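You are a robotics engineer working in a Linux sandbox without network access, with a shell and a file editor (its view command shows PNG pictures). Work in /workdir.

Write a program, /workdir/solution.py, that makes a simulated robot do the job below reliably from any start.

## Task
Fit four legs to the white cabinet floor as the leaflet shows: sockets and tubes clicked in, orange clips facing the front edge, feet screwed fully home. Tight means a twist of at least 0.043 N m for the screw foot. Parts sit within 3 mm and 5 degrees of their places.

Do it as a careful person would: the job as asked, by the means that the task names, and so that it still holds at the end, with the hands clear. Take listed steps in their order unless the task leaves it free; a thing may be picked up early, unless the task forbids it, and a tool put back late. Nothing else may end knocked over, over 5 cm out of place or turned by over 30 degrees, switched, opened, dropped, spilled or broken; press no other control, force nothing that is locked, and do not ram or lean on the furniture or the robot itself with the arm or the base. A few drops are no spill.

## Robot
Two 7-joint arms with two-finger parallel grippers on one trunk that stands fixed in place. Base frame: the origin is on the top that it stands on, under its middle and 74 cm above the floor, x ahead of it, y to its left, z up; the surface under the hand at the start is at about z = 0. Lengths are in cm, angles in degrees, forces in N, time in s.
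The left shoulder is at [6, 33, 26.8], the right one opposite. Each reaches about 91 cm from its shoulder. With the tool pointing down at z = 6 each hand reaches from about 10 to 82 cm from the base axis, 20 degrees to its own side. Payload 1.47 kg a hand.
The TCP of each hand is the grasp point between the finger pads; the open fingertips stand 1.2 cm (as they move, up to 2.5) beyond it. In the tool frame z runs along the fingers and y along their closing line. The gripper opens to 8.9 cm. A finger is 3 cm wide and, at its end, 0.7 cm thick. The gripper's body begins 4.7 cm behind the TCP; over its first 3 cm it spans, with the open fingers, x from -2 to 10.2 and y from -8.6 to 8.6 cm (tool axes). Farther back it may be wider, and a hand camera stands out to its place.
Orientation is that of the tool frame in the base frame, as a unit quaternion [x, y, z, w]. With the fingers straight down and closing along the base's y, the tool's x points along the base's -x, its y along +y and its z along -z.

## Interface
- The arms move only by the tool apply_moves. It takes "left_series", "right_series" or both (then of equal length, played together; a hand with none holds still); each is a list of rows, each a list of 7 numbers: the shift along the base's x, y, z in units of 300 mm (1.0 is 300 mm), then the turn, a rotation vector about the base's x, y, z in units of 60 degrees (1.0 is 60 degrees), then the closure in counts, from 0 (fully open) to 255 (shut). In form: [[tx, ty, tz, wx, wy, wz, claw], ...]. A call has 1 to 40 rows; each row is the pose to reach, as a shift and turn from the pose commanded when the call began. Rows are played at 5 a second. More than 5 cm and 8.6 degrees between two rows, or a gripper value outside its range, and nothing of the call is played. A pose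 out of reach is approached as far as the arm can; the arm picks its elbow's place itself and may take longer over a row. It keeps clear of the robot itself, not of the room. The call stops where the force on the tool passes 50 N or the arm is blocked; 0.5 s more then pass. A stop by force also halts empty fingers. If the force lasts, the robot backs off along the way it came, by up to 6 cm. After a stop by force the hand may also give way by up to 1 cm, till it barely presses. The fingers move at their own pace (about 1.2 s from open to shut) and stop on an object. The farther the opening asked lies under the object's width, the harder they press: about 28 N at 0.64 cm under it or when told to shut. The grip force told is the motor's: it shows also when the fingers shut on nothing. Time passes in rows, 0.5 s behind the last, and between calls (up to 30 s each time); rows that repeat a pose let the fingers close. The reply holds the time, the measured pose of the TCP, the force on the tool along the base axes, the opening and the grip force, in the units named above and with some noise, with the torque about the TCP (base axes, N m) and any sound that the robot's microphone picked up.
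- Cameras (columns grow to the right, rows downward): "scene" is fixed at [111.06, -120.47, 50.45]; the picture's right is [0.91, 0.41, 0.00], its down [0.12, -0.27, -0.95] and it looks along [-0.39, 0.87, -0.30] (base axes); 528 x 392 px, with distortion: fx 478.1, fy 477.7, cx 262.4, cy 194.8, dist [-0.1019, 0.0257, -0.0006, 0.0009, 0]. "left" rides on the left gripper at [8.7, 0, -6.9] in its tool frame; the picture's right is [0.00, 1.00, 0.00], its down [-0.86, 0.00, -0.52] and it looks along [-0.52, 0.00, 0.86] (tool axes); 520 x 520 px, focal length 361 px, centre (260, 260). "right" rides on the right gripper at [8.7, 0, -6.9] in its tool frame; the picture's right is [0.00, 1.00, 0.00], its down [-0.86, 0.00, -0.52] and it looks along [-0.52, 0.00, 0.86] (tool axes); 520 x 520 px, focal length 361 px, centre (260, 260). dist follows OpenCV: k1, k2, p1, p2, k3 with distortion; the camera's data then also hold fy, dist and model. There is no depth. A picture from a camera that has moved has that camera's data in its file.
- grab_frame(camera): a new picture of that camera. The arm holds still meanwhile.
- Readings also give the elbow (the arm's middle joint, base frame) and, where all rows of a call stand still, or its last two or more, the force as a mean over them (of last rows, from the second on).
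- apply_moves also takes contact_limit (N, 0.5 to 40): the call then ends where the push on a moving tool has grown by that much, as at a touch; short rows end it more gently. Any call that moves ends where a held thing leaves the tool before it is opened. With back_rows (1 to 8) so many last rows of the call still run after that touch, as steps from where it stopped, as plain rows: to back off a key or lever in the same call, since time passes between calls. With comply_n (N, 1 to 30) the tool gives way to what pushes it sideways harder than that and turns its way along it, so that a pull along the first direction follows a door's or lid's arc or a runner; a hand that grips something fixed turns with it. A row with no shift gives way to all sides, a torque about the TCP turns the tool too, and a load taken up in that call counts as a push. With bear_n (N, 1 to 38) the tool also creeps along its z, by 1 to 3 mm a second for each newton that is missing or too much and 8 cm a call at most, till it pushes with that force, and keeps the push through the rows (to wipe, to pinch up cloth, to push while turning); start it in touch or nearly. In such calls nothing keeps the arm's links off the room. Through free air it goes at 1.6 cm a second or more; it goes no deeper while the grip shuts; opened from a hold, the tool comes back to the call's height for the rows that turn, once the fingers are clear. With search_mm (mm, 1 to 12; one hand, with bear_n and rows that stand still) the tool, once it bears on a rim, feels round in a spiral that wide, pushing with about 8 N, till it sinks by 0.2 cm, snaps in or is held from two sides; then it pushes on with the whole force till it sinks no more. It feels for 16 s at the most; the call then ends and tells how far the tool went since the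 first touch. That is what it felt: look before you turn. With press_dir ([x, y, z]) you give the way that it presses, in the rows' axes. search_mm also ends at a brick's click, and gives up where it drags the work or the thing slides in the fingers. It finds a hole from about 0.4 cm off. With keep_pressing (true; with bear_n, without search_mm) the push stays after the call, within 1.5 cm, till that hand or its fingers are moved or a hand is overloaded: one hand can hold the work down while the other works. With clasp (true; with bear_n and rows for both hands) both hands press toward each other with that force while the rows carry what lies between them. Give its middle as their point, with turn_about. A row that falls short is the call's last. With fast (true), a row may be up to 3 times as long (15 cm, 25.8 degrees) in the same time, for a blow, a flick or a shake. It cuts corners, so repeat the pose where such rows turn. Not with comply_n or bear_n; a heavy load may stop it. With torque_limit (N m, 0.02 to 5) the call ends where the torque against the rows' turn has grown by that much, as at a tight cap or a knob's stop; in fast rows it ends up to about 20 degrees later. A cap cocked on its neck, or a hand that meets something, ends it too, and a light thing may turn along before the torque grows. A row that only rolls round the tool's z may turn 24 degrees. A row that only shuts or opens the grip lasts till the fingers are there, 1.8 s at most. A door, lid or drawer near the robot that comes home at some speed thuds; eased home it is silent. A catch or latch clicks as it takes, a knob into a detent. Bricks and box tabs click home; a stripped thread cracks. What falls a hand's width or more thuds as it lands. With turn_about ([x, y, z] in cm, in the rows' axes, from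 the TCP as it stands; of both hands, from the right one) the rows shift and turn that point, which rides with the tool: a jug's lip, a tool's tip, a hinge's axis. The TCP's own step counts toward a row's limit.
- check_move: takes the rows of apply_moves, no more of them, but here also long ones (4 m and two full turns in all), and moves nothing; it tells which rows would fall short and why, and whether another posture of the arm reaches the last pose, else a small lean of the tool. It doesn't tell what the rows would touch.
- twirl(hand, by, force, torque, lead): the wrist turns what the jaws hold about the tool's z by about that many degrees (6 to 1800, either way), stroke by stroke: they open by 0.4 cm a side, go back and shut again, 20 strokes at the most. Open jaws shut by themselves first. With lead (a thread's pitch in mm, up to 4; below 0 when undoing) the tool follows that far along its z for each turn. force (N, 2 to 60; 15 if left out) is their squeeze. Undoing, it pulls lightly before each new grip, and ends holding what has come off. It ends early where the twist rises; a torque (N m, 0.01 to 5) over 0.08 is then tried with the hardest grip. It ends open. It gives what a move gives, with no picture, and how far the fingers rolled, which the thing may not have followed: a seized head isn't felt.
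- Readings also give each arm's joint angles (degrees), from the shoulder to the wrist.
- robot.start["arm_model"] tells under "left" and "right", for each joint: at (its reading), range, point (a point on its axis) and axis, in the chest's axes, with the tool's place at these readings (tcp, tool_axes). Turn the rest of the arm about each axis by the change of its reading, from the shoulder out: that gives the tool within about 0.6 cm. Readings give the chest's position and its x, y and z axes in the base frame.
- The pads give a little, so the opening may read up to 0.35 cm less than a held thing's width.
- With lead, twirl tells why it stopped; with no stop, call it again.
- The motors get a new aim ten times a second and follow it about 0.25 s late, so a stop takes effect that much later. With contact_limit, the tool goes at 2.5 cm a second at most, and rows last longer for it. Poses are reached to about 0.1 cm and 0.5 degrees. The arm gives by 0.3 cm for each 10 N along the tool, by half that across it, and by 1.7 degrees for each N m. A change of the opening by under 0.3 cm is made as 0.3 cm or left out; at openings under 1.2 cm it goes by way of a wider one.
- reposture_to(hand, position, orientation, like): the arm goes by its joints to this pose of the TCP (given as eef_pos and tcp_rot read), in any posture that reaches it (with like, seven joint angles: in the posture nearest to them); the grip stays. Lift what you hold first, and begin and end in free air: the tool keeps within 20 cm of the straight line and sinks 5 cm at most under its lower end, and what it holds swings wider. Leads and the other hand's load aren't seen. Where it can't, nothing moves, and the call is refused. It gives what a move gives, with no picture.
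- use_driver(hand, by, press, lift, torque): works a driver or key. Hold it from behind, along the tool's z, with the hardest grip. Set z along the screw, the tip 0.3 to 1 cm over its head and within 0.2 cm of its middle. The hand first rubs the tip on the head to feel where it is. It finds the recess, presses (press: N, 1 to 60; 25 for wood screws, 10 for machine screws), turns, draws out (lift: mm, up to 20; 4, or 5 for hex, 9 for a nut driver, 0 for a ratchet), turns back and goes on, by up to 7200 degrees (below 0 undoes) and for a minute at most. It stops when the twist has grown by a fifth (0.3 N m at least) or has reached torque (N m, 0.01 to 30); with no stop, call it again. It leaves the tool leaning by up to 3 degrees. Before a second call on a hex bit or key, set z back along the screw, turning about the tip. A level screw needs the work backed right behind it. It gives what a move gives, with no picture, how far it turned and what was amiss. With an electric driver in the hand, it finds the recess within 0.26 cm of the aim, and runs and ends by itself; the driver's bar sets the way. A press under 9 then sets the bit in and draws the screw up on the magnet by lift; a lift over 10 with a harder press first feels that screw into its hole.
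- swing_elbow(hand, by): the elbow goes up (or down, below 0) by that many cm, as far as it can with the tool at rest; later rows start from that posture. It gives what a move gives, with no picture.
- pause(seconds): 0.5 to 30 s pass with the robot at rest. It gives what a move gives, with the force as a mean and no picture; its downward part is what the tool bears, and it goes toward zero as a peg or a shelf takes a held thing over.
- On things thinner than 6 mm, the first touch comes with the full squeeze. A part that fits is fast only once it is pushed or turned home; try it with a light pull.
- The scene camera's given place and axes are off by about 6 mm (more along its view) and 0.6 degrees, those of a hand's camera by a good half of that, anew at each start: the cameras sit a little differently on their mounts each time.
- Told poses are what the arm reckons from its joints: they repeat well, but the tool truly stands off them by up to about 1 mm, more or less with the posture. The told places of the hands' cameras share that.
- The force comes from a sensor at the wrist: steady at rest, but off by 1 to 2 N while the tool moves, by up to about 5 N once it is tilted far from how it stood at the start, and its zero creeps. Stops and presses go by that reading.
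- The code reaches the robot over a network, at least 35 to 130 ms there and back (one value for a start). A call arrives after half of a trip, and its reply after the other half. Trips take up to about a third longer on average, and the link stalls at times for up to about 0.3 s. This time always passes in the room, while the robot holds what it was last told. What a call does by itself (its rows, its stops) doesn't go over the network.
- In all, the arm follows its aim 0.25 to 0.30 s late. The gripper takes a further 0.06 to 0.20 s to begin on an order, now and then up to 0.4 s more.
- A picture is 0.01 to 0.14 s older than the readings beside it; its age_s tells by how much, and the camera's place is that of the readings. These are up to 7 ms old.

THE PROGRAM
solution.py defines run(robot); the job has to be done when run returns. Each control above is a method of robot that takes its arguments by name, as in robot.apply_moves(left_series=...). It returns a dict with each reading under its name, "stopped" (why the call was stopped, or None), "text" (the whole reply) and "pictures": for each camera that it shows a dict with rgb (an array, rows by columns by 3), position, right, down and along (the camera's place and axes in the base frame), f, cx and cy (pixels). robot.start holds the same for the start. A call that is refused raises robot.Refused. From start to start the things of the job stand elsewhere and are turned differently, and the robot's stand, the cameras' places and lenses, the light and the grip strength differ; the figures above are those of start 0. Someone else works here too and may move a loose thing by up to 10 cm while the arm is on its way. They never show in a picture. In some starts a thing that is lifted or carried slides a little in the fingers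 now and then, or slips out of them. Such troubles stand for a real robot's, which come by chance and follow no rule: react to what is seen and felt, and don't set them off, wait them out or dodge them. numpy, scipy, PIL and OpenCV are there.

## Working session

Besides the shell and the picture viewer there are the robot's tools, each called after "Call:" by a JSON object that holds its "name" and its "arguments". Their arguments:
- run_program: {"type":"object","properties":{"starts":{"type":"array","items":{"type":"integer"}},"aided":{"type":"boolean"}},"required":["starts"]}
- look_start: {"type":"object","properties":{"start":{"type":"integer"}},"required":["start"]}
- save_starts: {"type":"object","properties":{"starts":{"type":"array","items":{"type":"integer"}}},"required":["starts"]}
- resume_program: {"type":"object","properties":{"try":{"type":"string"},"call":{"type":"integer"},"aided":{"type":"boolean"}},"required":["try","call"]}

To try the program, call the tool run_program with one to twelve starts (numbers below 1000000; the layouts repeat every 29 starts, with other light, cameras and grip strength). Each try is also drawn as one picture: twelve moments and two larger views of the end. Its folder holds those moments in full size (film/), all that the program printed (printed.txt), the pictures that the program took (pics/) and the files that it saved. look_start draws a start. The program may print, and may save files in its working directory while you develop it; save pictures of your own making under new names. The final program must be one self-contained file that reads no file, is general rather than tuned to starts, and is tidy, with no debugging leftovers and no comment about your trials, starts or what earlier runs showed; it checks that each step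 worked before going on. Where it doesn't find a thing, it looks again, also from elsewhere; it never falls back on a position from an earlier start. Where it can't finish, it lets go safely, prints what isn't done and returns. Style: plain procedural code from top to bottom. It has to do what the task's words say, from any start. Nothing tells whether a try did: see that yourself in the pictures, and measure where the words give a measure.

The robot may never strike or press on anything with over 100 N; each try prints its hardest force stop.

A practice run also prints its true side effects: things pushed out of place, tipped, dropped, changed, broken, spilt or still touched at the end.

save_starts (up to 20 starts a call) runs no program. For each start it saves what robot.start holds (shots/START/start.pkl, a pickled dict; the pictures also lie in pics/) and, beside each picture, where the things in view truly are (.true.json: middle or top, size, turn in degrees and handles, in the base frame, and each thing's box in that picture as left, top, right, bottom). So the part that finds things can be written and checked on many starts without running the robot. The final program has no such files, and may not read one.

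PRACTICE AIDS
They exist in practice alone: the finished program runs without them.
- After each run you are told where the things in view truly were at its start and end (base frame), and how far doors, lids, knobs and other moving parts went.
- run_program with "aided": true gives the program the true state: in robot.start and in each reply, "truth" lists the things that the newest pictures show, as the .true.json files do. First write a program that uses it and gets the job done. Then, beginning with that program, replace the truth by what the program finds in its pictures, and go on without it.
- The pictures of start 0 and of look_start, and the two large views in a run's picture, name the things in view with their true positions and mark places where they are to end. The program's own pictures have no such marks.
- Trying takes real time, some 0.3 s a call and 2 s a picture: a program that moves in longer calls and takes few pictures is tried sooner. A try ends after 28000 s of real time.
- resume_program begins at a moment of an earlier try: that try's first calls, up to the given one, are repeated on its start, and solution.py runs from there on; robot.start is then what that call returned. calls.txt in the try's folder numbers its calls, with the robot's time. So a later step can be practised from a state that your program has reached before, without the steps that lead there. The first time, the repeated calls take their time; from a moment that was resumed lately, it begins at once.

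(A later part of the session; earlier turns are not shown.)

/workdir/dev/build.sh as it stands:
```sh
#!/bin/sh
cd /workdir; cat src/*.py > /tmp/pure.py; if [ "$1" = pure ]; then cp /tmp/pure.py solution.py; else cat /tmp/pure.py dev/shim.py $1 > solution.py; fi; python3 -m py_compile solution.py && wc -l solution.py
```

```bash
cd /workdir; sed -n 1,300p src/e_job.py
```

```text
# ---------------------------------------------------------------- keeping track of the work

def place_of(job, leg, kind):
    """The pose that a part has when it is fitted to this leg."""
    return frame((*carry(job.panel, HOLES[leg])[:2], HOME[kind]), bearing(job.panel[:, 0]))


def built(job, legs=range(4), kinds=SHAPE):
    """The convex pieces of what is fitted so far."""
    return [piece for leg in legs for kind in job.fitted[leg] if kind in kinds
            for piece in solid(kind, place_of(job, leg, kind))]


def in_hand(job, view):
    """The convex pieces of the part that is held, if there is one."""
    return solid(job.held.kind, view.tool @ job.held.pose) if job.held else []


def open_holes(job):
    return [leg for leg in range(4) if not job.fitted[leg]]


def overview(job, hand, x, y):
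    """A picture from high above this point of the table."""
    if not job.held:
        job.width[hand] = FULL_OPENING
    travel(job, hand, tool_frame((x - 5, y, 36), 0, 20))
    return look(job, hand)


def locate_panel(job, hand):
    """Find the panel from above.  Gives the view that showed it."""
    legs = [carry(np.linalg.inv(job.panel), piece) for piece in built(job)]
    for x, y in ((55, -8), (60, 2), (60, -18), (48, -8), (50, 12), (50, -28)):
        if abs(y - job.shoulder[hand][1]) < 55:
            view = overview(job, hand, x, y)
            panel = find_panel(view, in_hand(job, view), legs, open_holes(job))
            if panel is not None:
                job.panel, job.lost = panel, False
                return view
    raise Setback("the cabinet floor was not found")


def calibrate(job, hand):
    """Learn the camera's white and its true place on the hand from views of the panel."""
    views = [locate_panel(job, hand)]
    face = project(views[0], carry(job.panel, box(np.linspace(-12, 9, 8), np.linspace(-17, 17, 12), (0,))))
    job.white[hand] = job.white[hand] * np.percentile(sample(views[0].rgb, face[in_sight(views[0], face)]), 75, axis=0)
    corner = min(carry(job.panel, 0.7 * HOLES), key=lambda point: apart(point, job.shoulder[hand]))
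    for height, roll in ((24, 0), (24, -110), (12, -110), (12, 0), (12, 110), (24, 110)):
        goal = tool_frame((*corner[:2], height), outward(job, hand, corner) + roll)
        move(job, hand, goal)
        views.append(look(job, hand))
    mount, panel, score = solve_mount(views, job.mount[hand], job.panel)
    if score < 0.8:
        raise Setback(f"the {hand} camera's views of the cabinet floor do not agree")
    job.mount[hand], job.panel = mount, panel


def longest_reaches(job, panel, hands):
    return sorted((apart(hole, job.shoulder[hand]) for hole, hand in zip(carry(panel, HOLES), hands)), reverse=True)


def share_legs(job):
    """The hand for each leg: one front and one back leg each, with the longest reach as short as it can be."""
    shares = [front + back for front in itertools.permutations(HANDS) for back in itertools.permutations(HANDS)]
    return min(shares, key=lambda hands: longest_reaches(job, job.panel, hands))


def see_leg(job, view, leg):
    """Bring the panel's pose up to date from a close view of a leg.  Gives the leg's axis as (x, y)."""
    before, covers = job.panel, in_hand(job, view)
    rim = panel_edges(view, [*covers, *built(job)], open_holes(job))
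    body = built(job, [leg], ("socket", "tube"))
    hiding = [*covers, *built(job, [leg], ("clip", "foot"))]

    def measure_leg(panel, reach):
        if not body:
            return edges(view, "hole", *outline(view, [carry(panel, drum(HOLE_RADIUS, 0, 0) + HOLES[leg])]), reach, covers)
        return edges(view, "black", *outline(view, [carry(panel @ np.linalg.inv(before), piece) for piece in body]),
                     reach, hiding)

    def measure_all(panel, reach):
        return tuple(np.concatenate(pair) for pair in zip(rim(panel, reach), measure_leg(panel, reach)))

    panel, score = max((fit(measure_all, before, [2, 2, 0, 0, 0, 4], narrowing(reach)) for reach in (10, 40)),
                       key=lambda result: result[1])
    local, local_score = fit(measure_leg, panel, [0.2, 0.2, 0, 0, 0, 0], (4, 3, 3))
    if score < 0.6 or local_score < 0.5:
        job.lost = True
        raise Setback("the leg's place is not where it was")
    job.panel = panel
    return carry(local, HOLES[leg])[:2]


def view_leg(job, hand, leg):
    """Look at a leg with the empty hand, from the front if the wrist allows.  Gives the view and the leg's axis."""
    place = place_of(job, leg, "foot")
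    middle = outward(job, hand, place[:, 3])
    heading = middle + np.clip(wrap(bearing(place[:, 0]) - middle), -TWIST, TWIST)
    travel(job, hand, tool_frame((*place[:2, 3], 17.5), heading))
    view = look(job, hand)
    return view, see_leg(job, view, leg)


# ---------------------------------------------------------------- choosing a grasp

GRIP_HEIGHT = {"socket": 2.2, "tube": 3.3, "clip": 2.1, "foot": 2.9}        # TCP above an upright part's middle
GRIP_ALONG = {"socket": 2.8, "tube": 2.0, "foot": 1.75}                     # the same along a fallen part's axis
GRIP_WIDTH = {"socket": 4.08, "tube": 3.2, "clip": 4.08, "foot": 5.08}
ENTRY = {"socket": 4.0, "tube": 9.3, "clip": 11.6, "foot": 13.3}    # height of its middle where it meets its place
RESTING = {"socket": 3.7, "tube": 6.7, "clip": 5.7, "foot": 11.0}   # the same once it has slid in
LOOKOUT = {"socket": 9.3, "tube": 14.7, "clip": 18.2, "foot": 16.1}  # the same for a clear view of the place
LAYOVER = {"socket": (30, 105), "tube": (90,), "foot": (67, 95)}    # tilts at which it may be laid down on the way

# The hand as balls in the tool's frame (x, y, z, radius): camera, finger links, body and wrist.
HAND = np.array([[8.2, 0, -7, 2.8], [0, 5.5, -5, 2.2], [0, -5.5, -5, 2.2],
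                 [0, 0, -9.5, 4.2], [0, 0, -14, 4.2], [0, 0, -19, 4.2], [0, 0, -25, 5.5]])
FINGERTIPS = box((-1.5, 1.5), (0,), (2.5,))


def room(job, hand, tools):
    """For each of an array of tool poses, the least margin (cm) to what stands about and to the arm's limits."""
    x, y, z = (tools[:, :3, :3] @ HAND[:, :3].T + tools[:, :3, 3:]).transpose(1, 0, 2)
    leaflet = np.maximum(0.86 * (x + 0.6 * z - 35.5), np.minimum(np.abs(y) - 27, z - 10))
    posts = [np.hypot(np.maximum(np.hypot(x - top[0], y - top[1]) - 2.6, 0), np.maximum(z - top[2], 0))
             for top in job.posts]
    free = (np.min([z - BOARD_TOP, leaflet, *posts], axis=0) - HAND[:, 3]).min(axis=1)
    arm = tools[:, :3, 3] - job.shoulder[hand]
    along = np.sum(arm * tools[:, :3, 2], axis=1)
    stretch = np.hypot(along - 24.7, np.sqrt(np.sum(arm ** 2, axis=1) - along ** 2) - 7.6)
    roll = np.abs(wrap(bearing(tools[:, :3, 1].T) + 90 - bearing(arm.T)))
    return np.min([free, (63 - stretch) / 2, (160 - roll) / 10, 2 - 2 * tools[:, 2, 2] - roll / 200], axis=0)


def clear_of(tool, floor):
    """A tool pose, raised if need be so that the fingertips stay off the floor."""
    return lifted(tool, max(0.0, floor + 0.3 - carry(tool, FINGERTIPS)[:, 2].min()))


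def slanting_grasps(job, hand, kind, part, targets):
    """Ways to take a fallen part across its axis and bring it to one of the target poses, roomiest first."""
    turns = range(0, 360, 30) if lean(part) > 170 else (0, 180) if kind == "tube" else (0,)
    floor = max(0.0, underside(kind, part))
    ways = []
    for turn, side, tilt in itertools.product(turns, (0, 180), range(-25, 71, 5)):
        heading = bearing(part[:, 1]) - 90 + turn
        pose = frame(part[:3, 3], heading, lean(part))
        grasp = clear_of(tool_frame(carry(pose, [0, 0, GRIP_ALONG[kind]]), heading + side, tilt), floor)
        margins = room(job, hand, np.concatenate([[grasp], targets @ np.linalg.inv(pose) @ grasp]))
        ways.append(SimpleNamespace(grasp=grasp, part=pose, target=targets[np.argmax(margins[1:])],
                                    room=min(margins[0], margins[1:].max())))
    return sorted(ways, key=lambda way: -way.room)


def way_for_fallen(job, hand, kind, part, leg):
    """How to take a fallen part: straight to its place, else to a layover on the panel that allows that."""
    places = np.array([frame((*place_of(job, leg, kind)[:2, 3], RESTING[kind]), turn) for turn in range(0, 360, 15)])
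    for way in slanting_grasps(job, hand, kind, part, places)[:8] if hand == job.hand_for[leg] else ():
        if way.room > 1 and reachable(job, hand, way.grasp):
            way.target = None
            return way
    layovers = [rested(kind, frame(job.panel[:3, 3] + [x, y, 0], heading, tilt)) for x, y, heading, tilt
                in itertools.product((-3, 3), (-4, 4), range(0, 360, 30), LAYOVER[kind])]
    onward = np.array([slanting_grasps(job, job.hand_for[leg], kind, pose, places)[0].room for pose in layovers])
    for way in slanting_grasps(job, hand, kind, part, np.array(layovers)[onward >= min(1.8, onward.max() - 0.3)])[:8]:
        if way.room > -0.5 and reachable(job, hand, way.grasp):
            return way
    raise Setback(f"the fallen {kind} lies where it cannot be taken")


def rested(kind, pose):
    """A part's pose, raised or lowered onto the panel."""
    return lifted(pose, PANEL_TOP - underside(kind, pose))


def way_for(job, hand, kind, part, leg):
    """How to take a part: the tool's pose, the part's pose, and the layover if it needs one."""
    if lean(part) > 10:
        return way_for_fallen(job, hand, kind, part, leg)
    point = part[:3, 3] + [0, 0, GRIP_HEIGHT[kind]]
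    heading = outward(job, hand, point)
    if kind == "clip":      # across its ring, clear of its plate
        heading = bearing(part[:, 0]) + min((0, 180), key=lambda turn: max(
            abs(twist(job, hand, tool_frame(pose[:3, 3], bearing(pose[:, 0]) + turn)))
            for pose in (part, place_of(job, leg, kind))))
    return SimpleNamespace(grasp=tool_frame(point, heading), part=frame(part[:3, 3], bearing(part[:, 0])), target=None)


# ---------------------------------------------------------------- taking a part

def loose_parts(job, hand, view, kind, fallen=False):
    """The poses of the parts in view that are not fitted yet and are in the hand's reach, clearest first."""
    legs = [place_of(job, leg, kind) for leg in range(4) if job.fitted[leg]]
    return [pose for pose, _ in find_parts(view, kind, built(job), fallen)
            if apart(pose[:, 3], job.shoulder[hand]) < REACH and all(apart(pose[:, 3], leg[:, 3]) > 3 for leg in legs)]


def note_posts(job, view, part):
    """Note the tops of the legs and of the upright parts near a fallen one, for a slanting hand to keep off."""
    poses = [(kind, pose) for kind in SHAPE for pose, _ in find_parts(view, kind, built(job))
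             if apart(pose[:, 3], part[:, 3]) > 3]
    poses += [(kind, place_of(job, leg, kind)) for leg in range(4) for kind in SHAPE if kind in job.fitted[leg]]
    job.posts = [carry(pose, [0, 0, np.vstack(SHAPE[kind])[:, 2].max()]) for kind, pose in poses]


def search(job, hand, kind):
    """Look for a loose part, first where one has gone astray, then over the hand's side.  Gives its pose, or None."""
    beside = job.shoulder[hand][1] - 8
    spots = [(55, beside), (55, beside - 25 * SIDE[hand]), (45, beside), (64, beside)]
    if job.astray is not None and apart(job.astray, job.shoulder[hand]) < REACH:
        spots.insert(0, job.astray[:2])
    for spot in spots:
        view = overview(job, hand, *spot)
        parts = loose_parts(job, hand, view, kind) if job.astray is None else []
        parts = parts or loose_parts(job, hand, view, kind, fallen=True)
        if parts:
            part = parts[0] if job.astray is None else min(parts, key=lambda pose: apart(pose[:, 3], job.astray))
            if lean(part) > 10 or job.astray is not None:
                note_posts(job, view, part)
            return part
    return None


def take(job, hand, kind, part, leg):
    """Grip a part, looking again on the way down.  Gives the layover if it needs one."""
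    heights = [8.0, 3.4]
    for _ in range(8):
        job.width[hand] = GRIP_WIDTH[kind] + CLEARANCE + 1.2 * (lean(part) > 10)
        travel(job, hand, lifted(way_for(job, hand, kind, part, leg).grasp, heights[0]))
        view = look(job, hand)
        seen = loose_parts(job, hand, view, kind, fallen=lean(part) > 10 or job.astray is not None)
        nearest = min(seen, key=lambda pose: apart(pose[:, 3], part[:, 3]), default=None)
        if nearest is None:
            job.astray = part[:3, 3]
            raise Setback(f"the {kind} is no longer where it was")
        changed = apart(nearest[:, 3], part[:, 3]) > 1.5 or abs(lean(nearest) - lean(part)) > 10
        heights, part = [8.0, 3.4] if changed else heights[1:], nearest
        if not heights:
            break
    way = way_for(job, hand, kind, part, leg)
    travel(job, hand, lifted(way.grasp, 3.4))
    if not move(job, hand, way.grasp, guard=7):
        raise Setback(f"a finger met something beside the {kind}")
    width = grip(job, hand, 0)
    if min(abs(width - known) for known in (GRIP_WIDTH[kind], FLANGE if lean(part) > 170 else np.inf)) > 0.3:
        raise Setback(f"the fingers did not close on the {kind}")
    job.held = SimpleNamespace(kind=kind, width=width, pose=np.linalg.inv(way.grasp) @ way.part)
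    job.astray = None
    rise(job, hand)
    return way.target


def put_down(job, hand, target=None):
    """Set the held part down at a target pose, or else as it hangs from the upright hand on the panel's middle."""
    if target is None:
        spot = job.panel[:3, 3] - [3, 0, 0]
        target = rested(job.held.kind, tool_frame(spot, outward(job, hand, spot)) @ job.held.pose)
    goal = clear_of(target @ np.linalg.inv(job.held.pose), PANEL_TOP)
    travel(job, hand, lifted(goal, 2.5))
    move(job, hand, goal, guard=5)
    let_go(job, hand)
    job.astray = target[:3, 3]
    rise(job, hand)


def fetch(job, hand, kind, leg):
    """Get a part into the hand; one that lies awkwardly or near the other hand comes by way of the panel."""
    for _ in range(4):
        for taker in sorted(HANDS, key=lambda other: other != hand):
            part = search(job, taker, kind)
            if part is not None:
                break
        else:
            raise Setback(f"no loose {kind} was found")
        layover = take(job, taker, kind, part, leg)
        if taker == hand and layover is None:
            return
        put_down(job, taker, layover)
    raise Setback(f"the {kind} does not come to lie so that it can be fitted")


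# ---------------------------------------------------------------- fitting a part

CLIP_LEAD = 1.0         # tightening the foot can only turn a clip clockwise, so it is set this far the other way


def slant(job):
    """The angle between the fingers and the held part's axis."""
    return 180 - lean(job.held.pose)


def aim(job, hand, axis, height, roll):
    """The tool pose that holds the part upright over an axis, with its middle at a height.

    A clip faces the front; with any other part the wrist stands this roll from its middle.
    """
    heading = bearing(job.panel[:, 0]) + CLIP_LEAD
```

```bash
cd /workdir; sed -n 300,600p src/e_job.py
```

```text
    heading = bearing(job.panel[:, 0]) + CLIP_LEAD
    goal = frame((*axis, height), heading) @ np.linalg.inv(job.held.pose)
    if job.held.kind != "clip":
        heading += outward(job, hand, axis) + roll - tool_heading(goal)
    return frame((*axis, height), heading) @ np.linalg.inv(job.held.pose)


def rolls_for(job, hand, axis):
    """The wrist's rolls at which to try the held part over an axis, one after the other."""
    if slant(job) < 15 or job.held.kind == "clip":
        return [0, 70, -70, 0]
    rolls = np.arange(-150, 151, 15)
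    tools = np.array([aim(job, hand, axis, RESTING[job.held.kind], roll) for roll in rolls])
    margins = room(job, hand, tools)
    return [rolls[i] for i in np.argsort(-margins)[:8] if margins[i] > 0 and reachable(job, hand, tools[i])][:4]


def insert(job, hand, leg):
    """Line the held part up with its place by sight and let it slide in.  Gives whether it did."""
    kind = job.held.kind
    for attempt, roll in enumerate(rolls_for(job, hand, place_of(job, leg, kind)[:2, 3])):
        lookout = aim(job, hand, place_of(job, leg, kind)[:2, 3], LOOKOUT[kind], roll)
        back = 2.5 + 4 * max(0.0, lookout[2, 0])
        travel(job, hand, shifted(lookout, frame((0, 0, 0), tool_heading(lookout))[:3, 0] * -back))
        view = look(job, hand)
        if abs(opening(job, hand) - job.held.width) > 0.5:
            lose_part(job, hand)
        pose, score = fit_held(view, kind, job.held.pose, built(job) if COLOUR[kind] == "black" else ())
        if score < (0.6 if attempt < 2 else 0.4):
            continue
        job.held.pose = pose
        axis = see_leg(job, view, leg)
        above = aim(job, hand, axis, ENTRY[kind] + 0.4, roll)
        move(job, hand, lifted(above, 1.6))
        if move(job, hand, above, guard=7):
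            settle(job, hand, above)
            if slide_in(job, hand) and seat(job, hand, axis):
                return True
        move(job, hand, lifted(tool_pose(job, hand), max(0.0, above[2, 3] + 2 - tool_pose(job, hand)[2, 3])))
    return False


def slide_in(job, hand):
    """Lower the part with a light push.  Gives whether it went in."""
    kind, height = job.held.kind, np.inf
    wait(job)
    force = max(1.0, 5 + job.reading[hand + "_wrist_force"][2]) if slant(job) > 15 else 5
    for _ in range(5):
        bear(job, hand, force, 30 if kind == "clip" else 14)
        before, height = height, (tool_pose(job, hand) @ job.held.pose)[2, 3]
        if height < RESTING[kind] + 0.2 or height > before - 0.1:
            break
    return height < RESTING[kind] + 0.5


def straddle(job, hand, kind, axis, height):
    """Bring the open fingers straight down around a part whose middle is at this height on an axis."""
    grasp = tool_frame((*axis, height + GRIP_HEIGHT[kind]), outward(job, hand, axis))
    job.width[hand] = GRIP_WIDTH[kind] + CLEARANCE
    travel(job, hand, lifted(grasp, 4))
    if not move(job, hand, grasp, guard=7):
        raise Setback(f"a finger met something beside the {kind}")


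def seat(job, hand, axis):
    """Hold the part that has slid in from straight above, and click it home if it is of that sort."""
    kind = job.held.kind
    if slant(job) > 15 and kind != "clip":
        let_go(job, hand)
        job.astray = axis
        straddle(job, hand, kind, axis, RESTING[kind])
        job.held = SimpleNamespace(kind=kind, width=grip(job, hand, 0), pose=tool_frame((0, 0, GRIP_HEIGHT[kind]), 0))
        job.astray = None
    if kind not in ("socket", "tube"):
        return True
    clicked = any("snap" in bear(job, hand, force)["text"] for force in (12, 18, 22, 25, 28))
    bear(job, hand, 2)
    return clicked


def fit_part(job, hand, kind, leg):
    """Fetch a part and fit it to a leg.  The opened fingers stay around it."""
    if job.held and job.working != hand:
        put_down(job, job.working)
    if not job.held:
        fetch(job, hand, kind, leg)
    if not insert(job, hand, leg):
        job.lost = True
        if slant(job) > 15:
            put_down(job, hand)
        raise Setback(f"the {kind} would not go in")
    job.fitted[leg].append(kind)
    let_go(job, hand)


def draw_panel_near(job):
    """If a leg's place is too far off, fit one socket and draw the panel along its diagonal by that socket."""
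    def reach_after(pull):
        return longest_reaches(job, shifted(job.panel, pull[1]), job.hand_for)[0]

    ways = HOLES @ job.panel[:3, :3].T / np.linalg.norm(HOLES[0])
    pulls = [(leg, length * ways[leg]) for length in np.arange(0, 4.1, 0.5) for leg in range(4)]
    leg, shift = min(pulls, key=lambda pull: max(reach_after(pull), EASY_REACH))
    if not shift.any():
        return
    hand = job.hand_for[leg]
    persist(job, hand, fit_part, "socket", leg)
    grip(job, hand, 0)
    move(job, hand, shifted(tool_pose(job, hand), shift), guard=15)
    let_go(job, hand)
    job.lost = True


# ---------------------------------------------------------------- clips and feet

FREE_TURN = 950.0       # a foot runs free for about this far
TIGHT = 0.043           # N m; at about three times this the whole leg turns in the panel


def clip_turn(job, view, leg, axis):
    """By how much a fitted clip is turned from the front."""
    tube = [np.maximum(piece, [-np.inf, -np.inf, HOME["clip"] + 0.7]) for piece in built(job, [leg], ("tube", "foot"))]
    front = bearing(job.panel[:, 0])
    measure = part_edges(view, "clip", None, tube)
    pose, score = max((fit(measure, frame((*axis, HOME["clip"]), front + turn), [0.1, 0.1, 0.3, 0, 0, 20], narrowing(12))
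                       for turn in range(-60, 61, 20)), key=lambda result: result[1])
    if score < 0.5 or abs(pose[2, 3] - HOME["clip"]) > 0.5:
        raise Setback("the clip is not seen resting on its socket")
    return wrap(bearing(pose[:, 0]) - front)


def face_clip(job, hand, leg, aim_at, tolerance):
    """Turn a fitted clip to the front, if need be, by closing the fingers on the ends of its plate."""
    for _ in range(6):
        view, axis = view_leg(job, hand, leg)
        error = clip_turn(job, view, leg, axis)
        if abs(error - aim_at) < tolerance:
            return
        heading = bearing(job.panel[:, 0]) + error + np.clip(aim_at - error, -15, 15)
        point = carry(frame((*axis, HOME["clip"] + 2.4), heading), [3.8, 0, 0])
        grasp = min((tool_frame(point, heading + turn) for turn in (0, 180)),
                    key=lambda pose: abs(twist(job, hand, pose)))
        job.width[hand] = 7.0
        travel(job, hand, lifted(grasp, 8))
        if move(job, hand, grasp, guard=7):
            settle(job, hand, grasp)
            grip(job, hand, 4.05)
            grip(job, hand, 7.0)
        move(job, hand, lifted(grasp, 9))
    raise Setback("a clip does not face the front")


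def foot_height(view, axis):
    """The height of the middle of a foot that stands on this axis, as the view shows it."""
    def measure(pose, reach):
        return edges(view, "grey", *outline(view, solid("foot", pose)[1:]), reach)

    pose, score = max((fit(measure, frame((*axis, height)), [0.05, 0.05, 0.4, 0, 0, 0], narrowing(8))
                       for height in np.arange(HOME["foot"], ENTRY["foot"], 0.6)), key=lambda result: result[1])
    if score < 0.4:
        raise Setback("the foot is not seen on its tube")
    return pose[2, 3]


def tighten(job, hand, idle):
    """Go on in small steps from where the foot began to bind, up to its stop.  Gives whether it is tight."""
    loads = []
    for _ in range(20):
        loads.append(roll(job, hand, -1.9, 2)[hand + "_moment"][2] - idle)
        load = np.mean(loads[-3:])
        if load > TIGHT + 0.028 or (len(loads) > 4 and load < 0.01):
            break
    return load > TIGHT + 0.012


def turn_foot(job, hand, free_turn):
    """Turn the foot between the open fingers clockwise, stroke by stroke.  Gives whether it came tight."""
    for _ in range(9):
        roll(job, hand, TWIST - present_twist(job, hand), 23)
        if abs(grip(job, hand, 0) - GRIP_WIDTH["foot"]) > 0.3:
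            raise Setback("the fingers did not close on the foot")
        tight = False
        if free_turn > 0:
            stopped = roll(job, hand, -2 * TWIST, 20, bear_n=3, torque_limit=0.05)["stopped"]
            free_turn = 0 if stopped else free_turn - 2 * TWIST
        else:
            idle = torque(job, hand)
            tight = roll(job, hand, -155, 4, bear_n=3, torque_limit=0.03)["stopped"] and tighten(job, hand, idle)
        let_go(job, hand)
        if tight:
            return True
    return False


def screw_home(job, hand, leg):
    """Screw a foot in till it is tight and is seen to be down on its tube."""
    free_turn = FREE_TURN
    if tool_pose(job, hand)[2, 3] > RESTING["foot"] + GRIP_HEIGHT["foot"] + 2.5:
        view, axis = view_leg(job, hand, leg)
        straddle(job, hand, "foot", axis, foot_height(view, axis))
        free_turn = 0
    if not turn_foot(job, hand, free_turn):
        raise Setback("a foot does not come tight")
    if foot_height(*view_leg(job, hand, leg)) > HOME["foot"] + 0.35:
        raise Setback("a foot is tight before it is home")
    job.fitted[leg].append("tight")


# ---------------------------------------------------------------- the job

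def persist(job, hand, step, *details):
    """Do a step.  After a setback get clear, find the panel again if need be, and try anew."""
    for attempt in range(6):
        try:
            if attempt:
                get_clear(job)
            if job.lost:
                locate_panel(job, hand)
            return step(job, hand, *details)
        except Setback as setback:
            print(f"Setback: {setback}.")
    raise Setback("a step failed six times over")


def get_clear(job):
    if not job.held:
        let_go(job, job.working)
    rise(job, job.working)


def assemble(job):
    for hand in HANDS:
        park(job, hand)
    for hand in HANDS:
        persist(job, hand, calibrate)
    job.hand_for = share_legs(job)
    draw_panel_near(job)
    for kind in SHAPE:
        legs = [leg for leg in (FRONT_LEGS if kind == "clip" else range(4)) if kind not in job.fitted[leg]]
        for leg in sorted(legs, key=lambda leg: job.hand_for[leg] != job.working):
            persist(job, job.hand_for[leg], fit_part, kind, leg)
            if kind == "clip":
                persist(job, job.hand_for[leg], face_clip, leg, CLIP_LEAD, 2.0)
            if kind == "foot":
                persist(job, job.hand_for[leg], screw_home, leg)
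    for leg in sorted(FRONT_LEGS, key=lambda leg: job.hand_for[leg] != job.working):
        persist(job, job.hand_for[leg], face_clip, leg, 0.0, 3.5)
        job.fitted[leg].append("facing")


def report(job):
    """Print what isn't done."""
    wanted = {"socket": "socket clicked in", "tube": "tube clicked in", "clip": "clip fitted",
              "foot": "foot set in", "tight": "foot screwed home", "facing": "clip seen to face the front"}
    for leg, done in enumerate(job.fitted):
        front = leg in FRONT_LEGS
        missing = [text for step, text in wanted.items()
                   if step not in done and (front or step not in ("clip", "facing"))]
        state = "not done: " + ", ".join(missing) if missing else "done"
        print(f"Leg {leg + 1} ({'front' if front else 'back'}): {state}.")


def withdraw(job):
    get_clear(job)
    if job.held:
        put_down(job, job.working)
    park(job, job.working)


def run(robot):
    chest = np.array(robot.start["chest position"])
    job = SimpleNamespace(
        robot=robot, reading=dict(robot.start), working=HANDS[0], width=dict.fromkeys(HANDS, FULL_OPENING),
        shoulder={hand: chest + robot.start["arm_model"][hand]["point"][0] for hand in HANDS},
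        mount={}, white={hand: np.full(3, 225.0) for hand in HANDS},
        panel=np.eye(4), lost=False, held=None, astray=None, posts=[], hand_for=None, fitted=[[] for _ in HOLES])
    for stage in (assemble, withdraw):
        try:
            stage(job)
        except Setback as setback:
            print(f"Stopped: {setback}.")
    report(job)
```

```bash
cd /workdir; cat dev/shim.py dev/drop.py dev/sum.sh dev/show.sh dev/pic.py; ls runs | tail -30
```

```text
# ======== practice layer ========
import pickle as _pk, time as _time, traceback as _tb
VERBOSE=False; _LOG=[]; _F=open('dbg.txt','w'); _ST={'truth':[],'job':None,'n':0}
np.set_printoptions(precision=2,suppress=True,linewidth=200)
def _say(*a):
    j=_ST['job']; print('%4d %6.1f'%(_ST['n'],j.reading['clock'] if j else 0),*a,file=_F,flush=True)
class _Proxy:
    def __init__(s,r): s._r=r; s.start=r.start; s.Refused=r.Refused
    def __getattr__(s,name):
        def call(**kw):
            out=getattr(s._r,name)(**kw); _ST['n']+=1
            if out.get('truth') is not None and name=='grab_frame':
                T=out['truth']; _ST['truth']=T['things'] if isinstance(T,dict) else T
            if name=='grab_frame':
                j=_ST['job']; h=kw['camera']
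                _LOG.append(dict(tag=' '.join(f.name for f in _tb.extract_stack()[-5:-2]),n=_ST['n'],h=h,pic=dict(out['pictures'][h]),truth=_ST['truth'],
                    r={k:v for k,v in j.reading.items() if k.startswith(h)},mount=j.mount.get(h),white=j.white[h],panel=j.panel,fitted=[list(f) for f in j.fitted]))
            elif name=='apply_moves':
                h='left' if 'left_series' in kw else 'right'; o={k:v for k,v in kw.items() if 'series' not in k}
                ex=[l for l in out['text'].split('\n') if not l.startswith(('left_','right_','chest','clock')) and 'joints allow' not in l and 'hardest press' not in l and l]
                if VERBOSE or 'bear_n' in o or 'torque_limit' in o or out['stopped'] or ex:
                    _say('     .',h[0],len(kw[h+'_series']),o,out[h+'_eef_pos'],'F',out[h+'_wrist_force'],'M',out[h+'_moment'],'o',out[h+'_opening'],'q7',out[h+'_joint angles'][6],out['stopped'] or '',ex if not out['stopped'] else '')
            return out
        return call
_KN={'socket':'leg socket','tube':'leg tube','clip':'toe kick clip','foot':'screw foot'}
def _true(kind,p):
    c=[]
    for t in _ST['truth']:
        if t['name']==_KN[kind]:
            q=np.array(t['centre'])-(0.75*frame((0,0,0),t['yaw']-90)[:3,0]*(1 if t.get('tilt',0)<90 else 1) if kind=='clip' else 0)
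            c.append((np.linalg.norm(q[:len(p)]-p),q,t))
    return min(c,key=lambda x:x[0])[1:] if c else (np.full(3,np.nan),{})
def _tpanel():
    return next((t for t in _ST['truth'] if 'panel' in t['name']),None)
def _wrap(name,after):
    if name not in globals(): return
    f=globals()[name]
    def g(*a,**k):
        try: out=f(*a,**k)
        except Setback as e:
            _say('!!',name,e); raise
        after(out,*a,**k); return out
    globals()[name]=g
def _a_held(out,view,kind,*a):
    out,sc=out
    P=view.tool@out; q,t=_true(kind,P[:3,3])
    _say('  held',kind,out[:3,3],'score %.2f'%sc,'lean %.1f'%lean(P),'err',view.tool[:3,:3].T@(P[:3,3]-q),'true tilt',t.get('tilt'),'dyaw %.1f'%wrap(bearing(P[:,0])-t.get('yaw',0)+90) if kind=='clip' else '')
def _a_leg(out,job,view,leg,*a):
    t=_tpanel(); e=''
    if t: e=('panel err',job.panel[:2,3]-t['centre'][:2],'%.1f'%wrap(bearing(job.panel[:,0])-t['yaw']+90),t['centre'],t['yaw'])
    _say('  leg',leg,out,'local',out-carry(job.panel,HOLES[leg])[:2],'err',(out-_true('socket',out)[0][:2]) if job.fitted[leg] else '',*e)
def _a_parts(out,view,kind,*a):
    _say('  found',kind,'z%.0f'%view.tool[2,3],[(str(p[:3,3]),round(lean(p)),round(bearing(p[:,0])),round(float(s),2),str(p[:3,3]-_true(kind,p[:3,3])[0]),_true(kind,p[:3,3])[1].get('tilt')) for p,s in out])
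def _a_clip(out,job,view,leg,axis):
    q,t=_true('clip',axis); p=_tpanel()
    _say('  clip turn %.1f'%out,'true',wrap(t['yaw']-p['yaw']) if t and p else None,q)
_wrap('fit_held',_a_held); _wrap('see_leg',_a_leg); _wrap('find_parts',_a_parts); _wrap('clip_turn',_a_clip)
_wrap('foot_height',lambda out,view,axis:_say('  foot height %.2f'%out,'true',_true('foot',axis)[0]))
_wrap('solve_mount',lambda out,*a:_say('mount',out[0][:3,3],'score %.2f'%out[2]))
_wrap('draw_panel_near',lambda out,job:_say('share',job.hand_for,[round(apart(place_of(job,l,'tube')[:,3],job.shoulder[job.hand_for[l]]),1) for l in range(4)]))
for _n in ('take','insert','fit_part','face_clip','screw_home','put_down','straddle','search'):
    _wrap(_n,(lambda n:lambda out,job,*a,**k:_say('ok',n,[x for x in a if isinstance(x,(str,int))]))(_n))
_assemble=assemble
def assemble(job):
    _ST['job']=job; _assemble(job)
_run=run
def run(robot):
    try: _run(_Proxy(robot))
    finally: _pk.dump(_LOG,open('log.pkl','wb'))

_tighten=tighten
def tighten(job,hand,idle):
    global roll
    r0=roll; L=[]
    def r(*a,**k):
        o=r0(*a,**k); L.append(o[hand+'_moment'][2]-idle); return o
    roll=r
    try: return _tighten(job,hand,idle)
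    finally: roll=r0; _say('load',np.round(L,2),'idle %.3f'%idle)

def _tl(T): return 'H%.0f t%.0f'%(wrap(tool_heading(T)),np.degrees(np.arcsin(T[2,0])))
_wrap('way_for_fallen',lambda w,job,hand,kind,part,leg:_say('  way',hand,_tl(w.grasp),w.grasp[:3,3],'room %.1f'%w.room,'direct' if w.target is None else ('layover',w.target[:3,3],round(lean(w.target)),round(bearing(w.target[:,2])),_tl(w.target@np.linalg.inv(w.part)@w.grasp))))
_wrap('rolls_for',lambda r,job,*a:slant(job)>15 and _say('  rolls',[int(x) for x in r],'slant %.0f'%slant(job)))
_wrap('reachable',lambda r,job,hand,goal:r or _say('  unreachable',_tl(goal),goal[:3,3]))
# deliberate drops: open the fingers in mid-air once for the listed (kind, nth take)
import os as _os,re as _re
_START=int(_re.search(r'start(\d+)',_os.getcwd()).group(1)); _RNG=np.random.default_rng(_START+SEED); _CNT={}
_insert0=insert
def insert(job,hand,leg):
    k=job.held.kind; _CNT[k]=_CNT.get(k,0)+1
    if _CNT[k] in DROPS.get(k,()):
        T=tool_pose(job,hand); P=place_of(job,leg,k)[:3,3]; u=_RNG.uniform(0.1,0.9)
        q=T[:3,3]*(1-u)+P*u; q[2]=TRAVEL
        move(job,hand,tool_frame(q,outward(job,hand,q),_RNG.uniform(-12,12)))
        _say('DROP',k,q); job.width[hand]=FULL_OPENING
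        job.reading.update(job.robot.apply_moves(**{hand+'_series':[row(job,hand)]}))
        lose_part(job,hand)
    return _insert0(job,hand,leg)
#!/bin/sh
# summary of a batch
cd /workdir
for d in runs/$1_start*; do echo "== $d leant:$(grep -c leant $d/dbg.txt) setbacks:$(grep -c Setback $d/printed.txt) foot:$(grep 'foot height' $d/dbg.txt | awk '{printf "%s ",$5}') clip:$(grep 'clip turn' $d/dbg.txt | awk '{printf "%s/%s ",$5,$7}')"; done
#!/bin/sh
# dev/show.sh run from to [width]
awk -v a=$2 -v b=$3 '$1>=a && $1<=b' /workdir/runs/$1/dbg.txt | grep -v '!! fit_part\|!! fetch\|ok search\|ok fit_part' | sed "s/'//g; s/  */ /g; s/, press_dir: \[0, 0, -1\]//; s/, comply_n: 1//" | cut -c1-${4:-200}
# python3 dev/pic.py run:call[:kind] ...   shows logged views with true poses' outlines
exec(open('/workdir/dev/off.py').read())
ims=[];lab=[]
for a in sys.argv[1:]:
    run,n,*k=a.split(':'); L=pickle.load(open(f'/workdir/runs/{run}/log.pkl','rb'))
    e=min(L,key=lambda e:abs(e['n']-int(n))); v=mk(e,e['mount'],e['white']); F=[]
    if k and k[0]=='panel': F=[panel_edges(v)(e['panel'],3)]
    elif k: 
        SURE={x:0.3 for x in SURE}
        R=find_parts(v,k[0],(),True); print(a,[(p[:3,3],round(lean(p)),round(s,2)) for p,s in R],[(p[:3,3],t) for p,t in tparts(e,k[0])])
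        F=[part_edges(v,k[0])(p,3) for p,s in R]
    ims.append(draw(v,F,1)); lab.append(f"{run[4:]} {e['n']}")
mont(ims,'/workdir/pics/m1.png',min(3,len(ims)),430,lab)
014_start15
014_start7
015_start15
015_start2
015_start7
016_start7
017_start14
017_start15
017_start2
017_start3
017_start7
017_start9
018_start14
019_start3
020_start14
021_start14
022_start14
022_start15
022_start16
022_start18
022_start20
022_start21
022_start22
022_start24
022_start26
022_start7
023_start16
023_start18
023_start24
024_start18
```

View /workdir/start0/pics/000_scene.png

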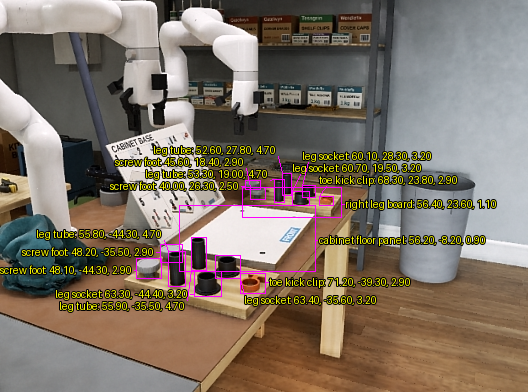

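```bash
cd /workdir; cp -r src /tmp/src_v3; sed -i 's/face_clip, leg, 0.0, 3.5)/face_clip, leg, 0.0, 2.5)/' src/e_job.py; dev/build.sh
```

```text
1320 solution.py
```

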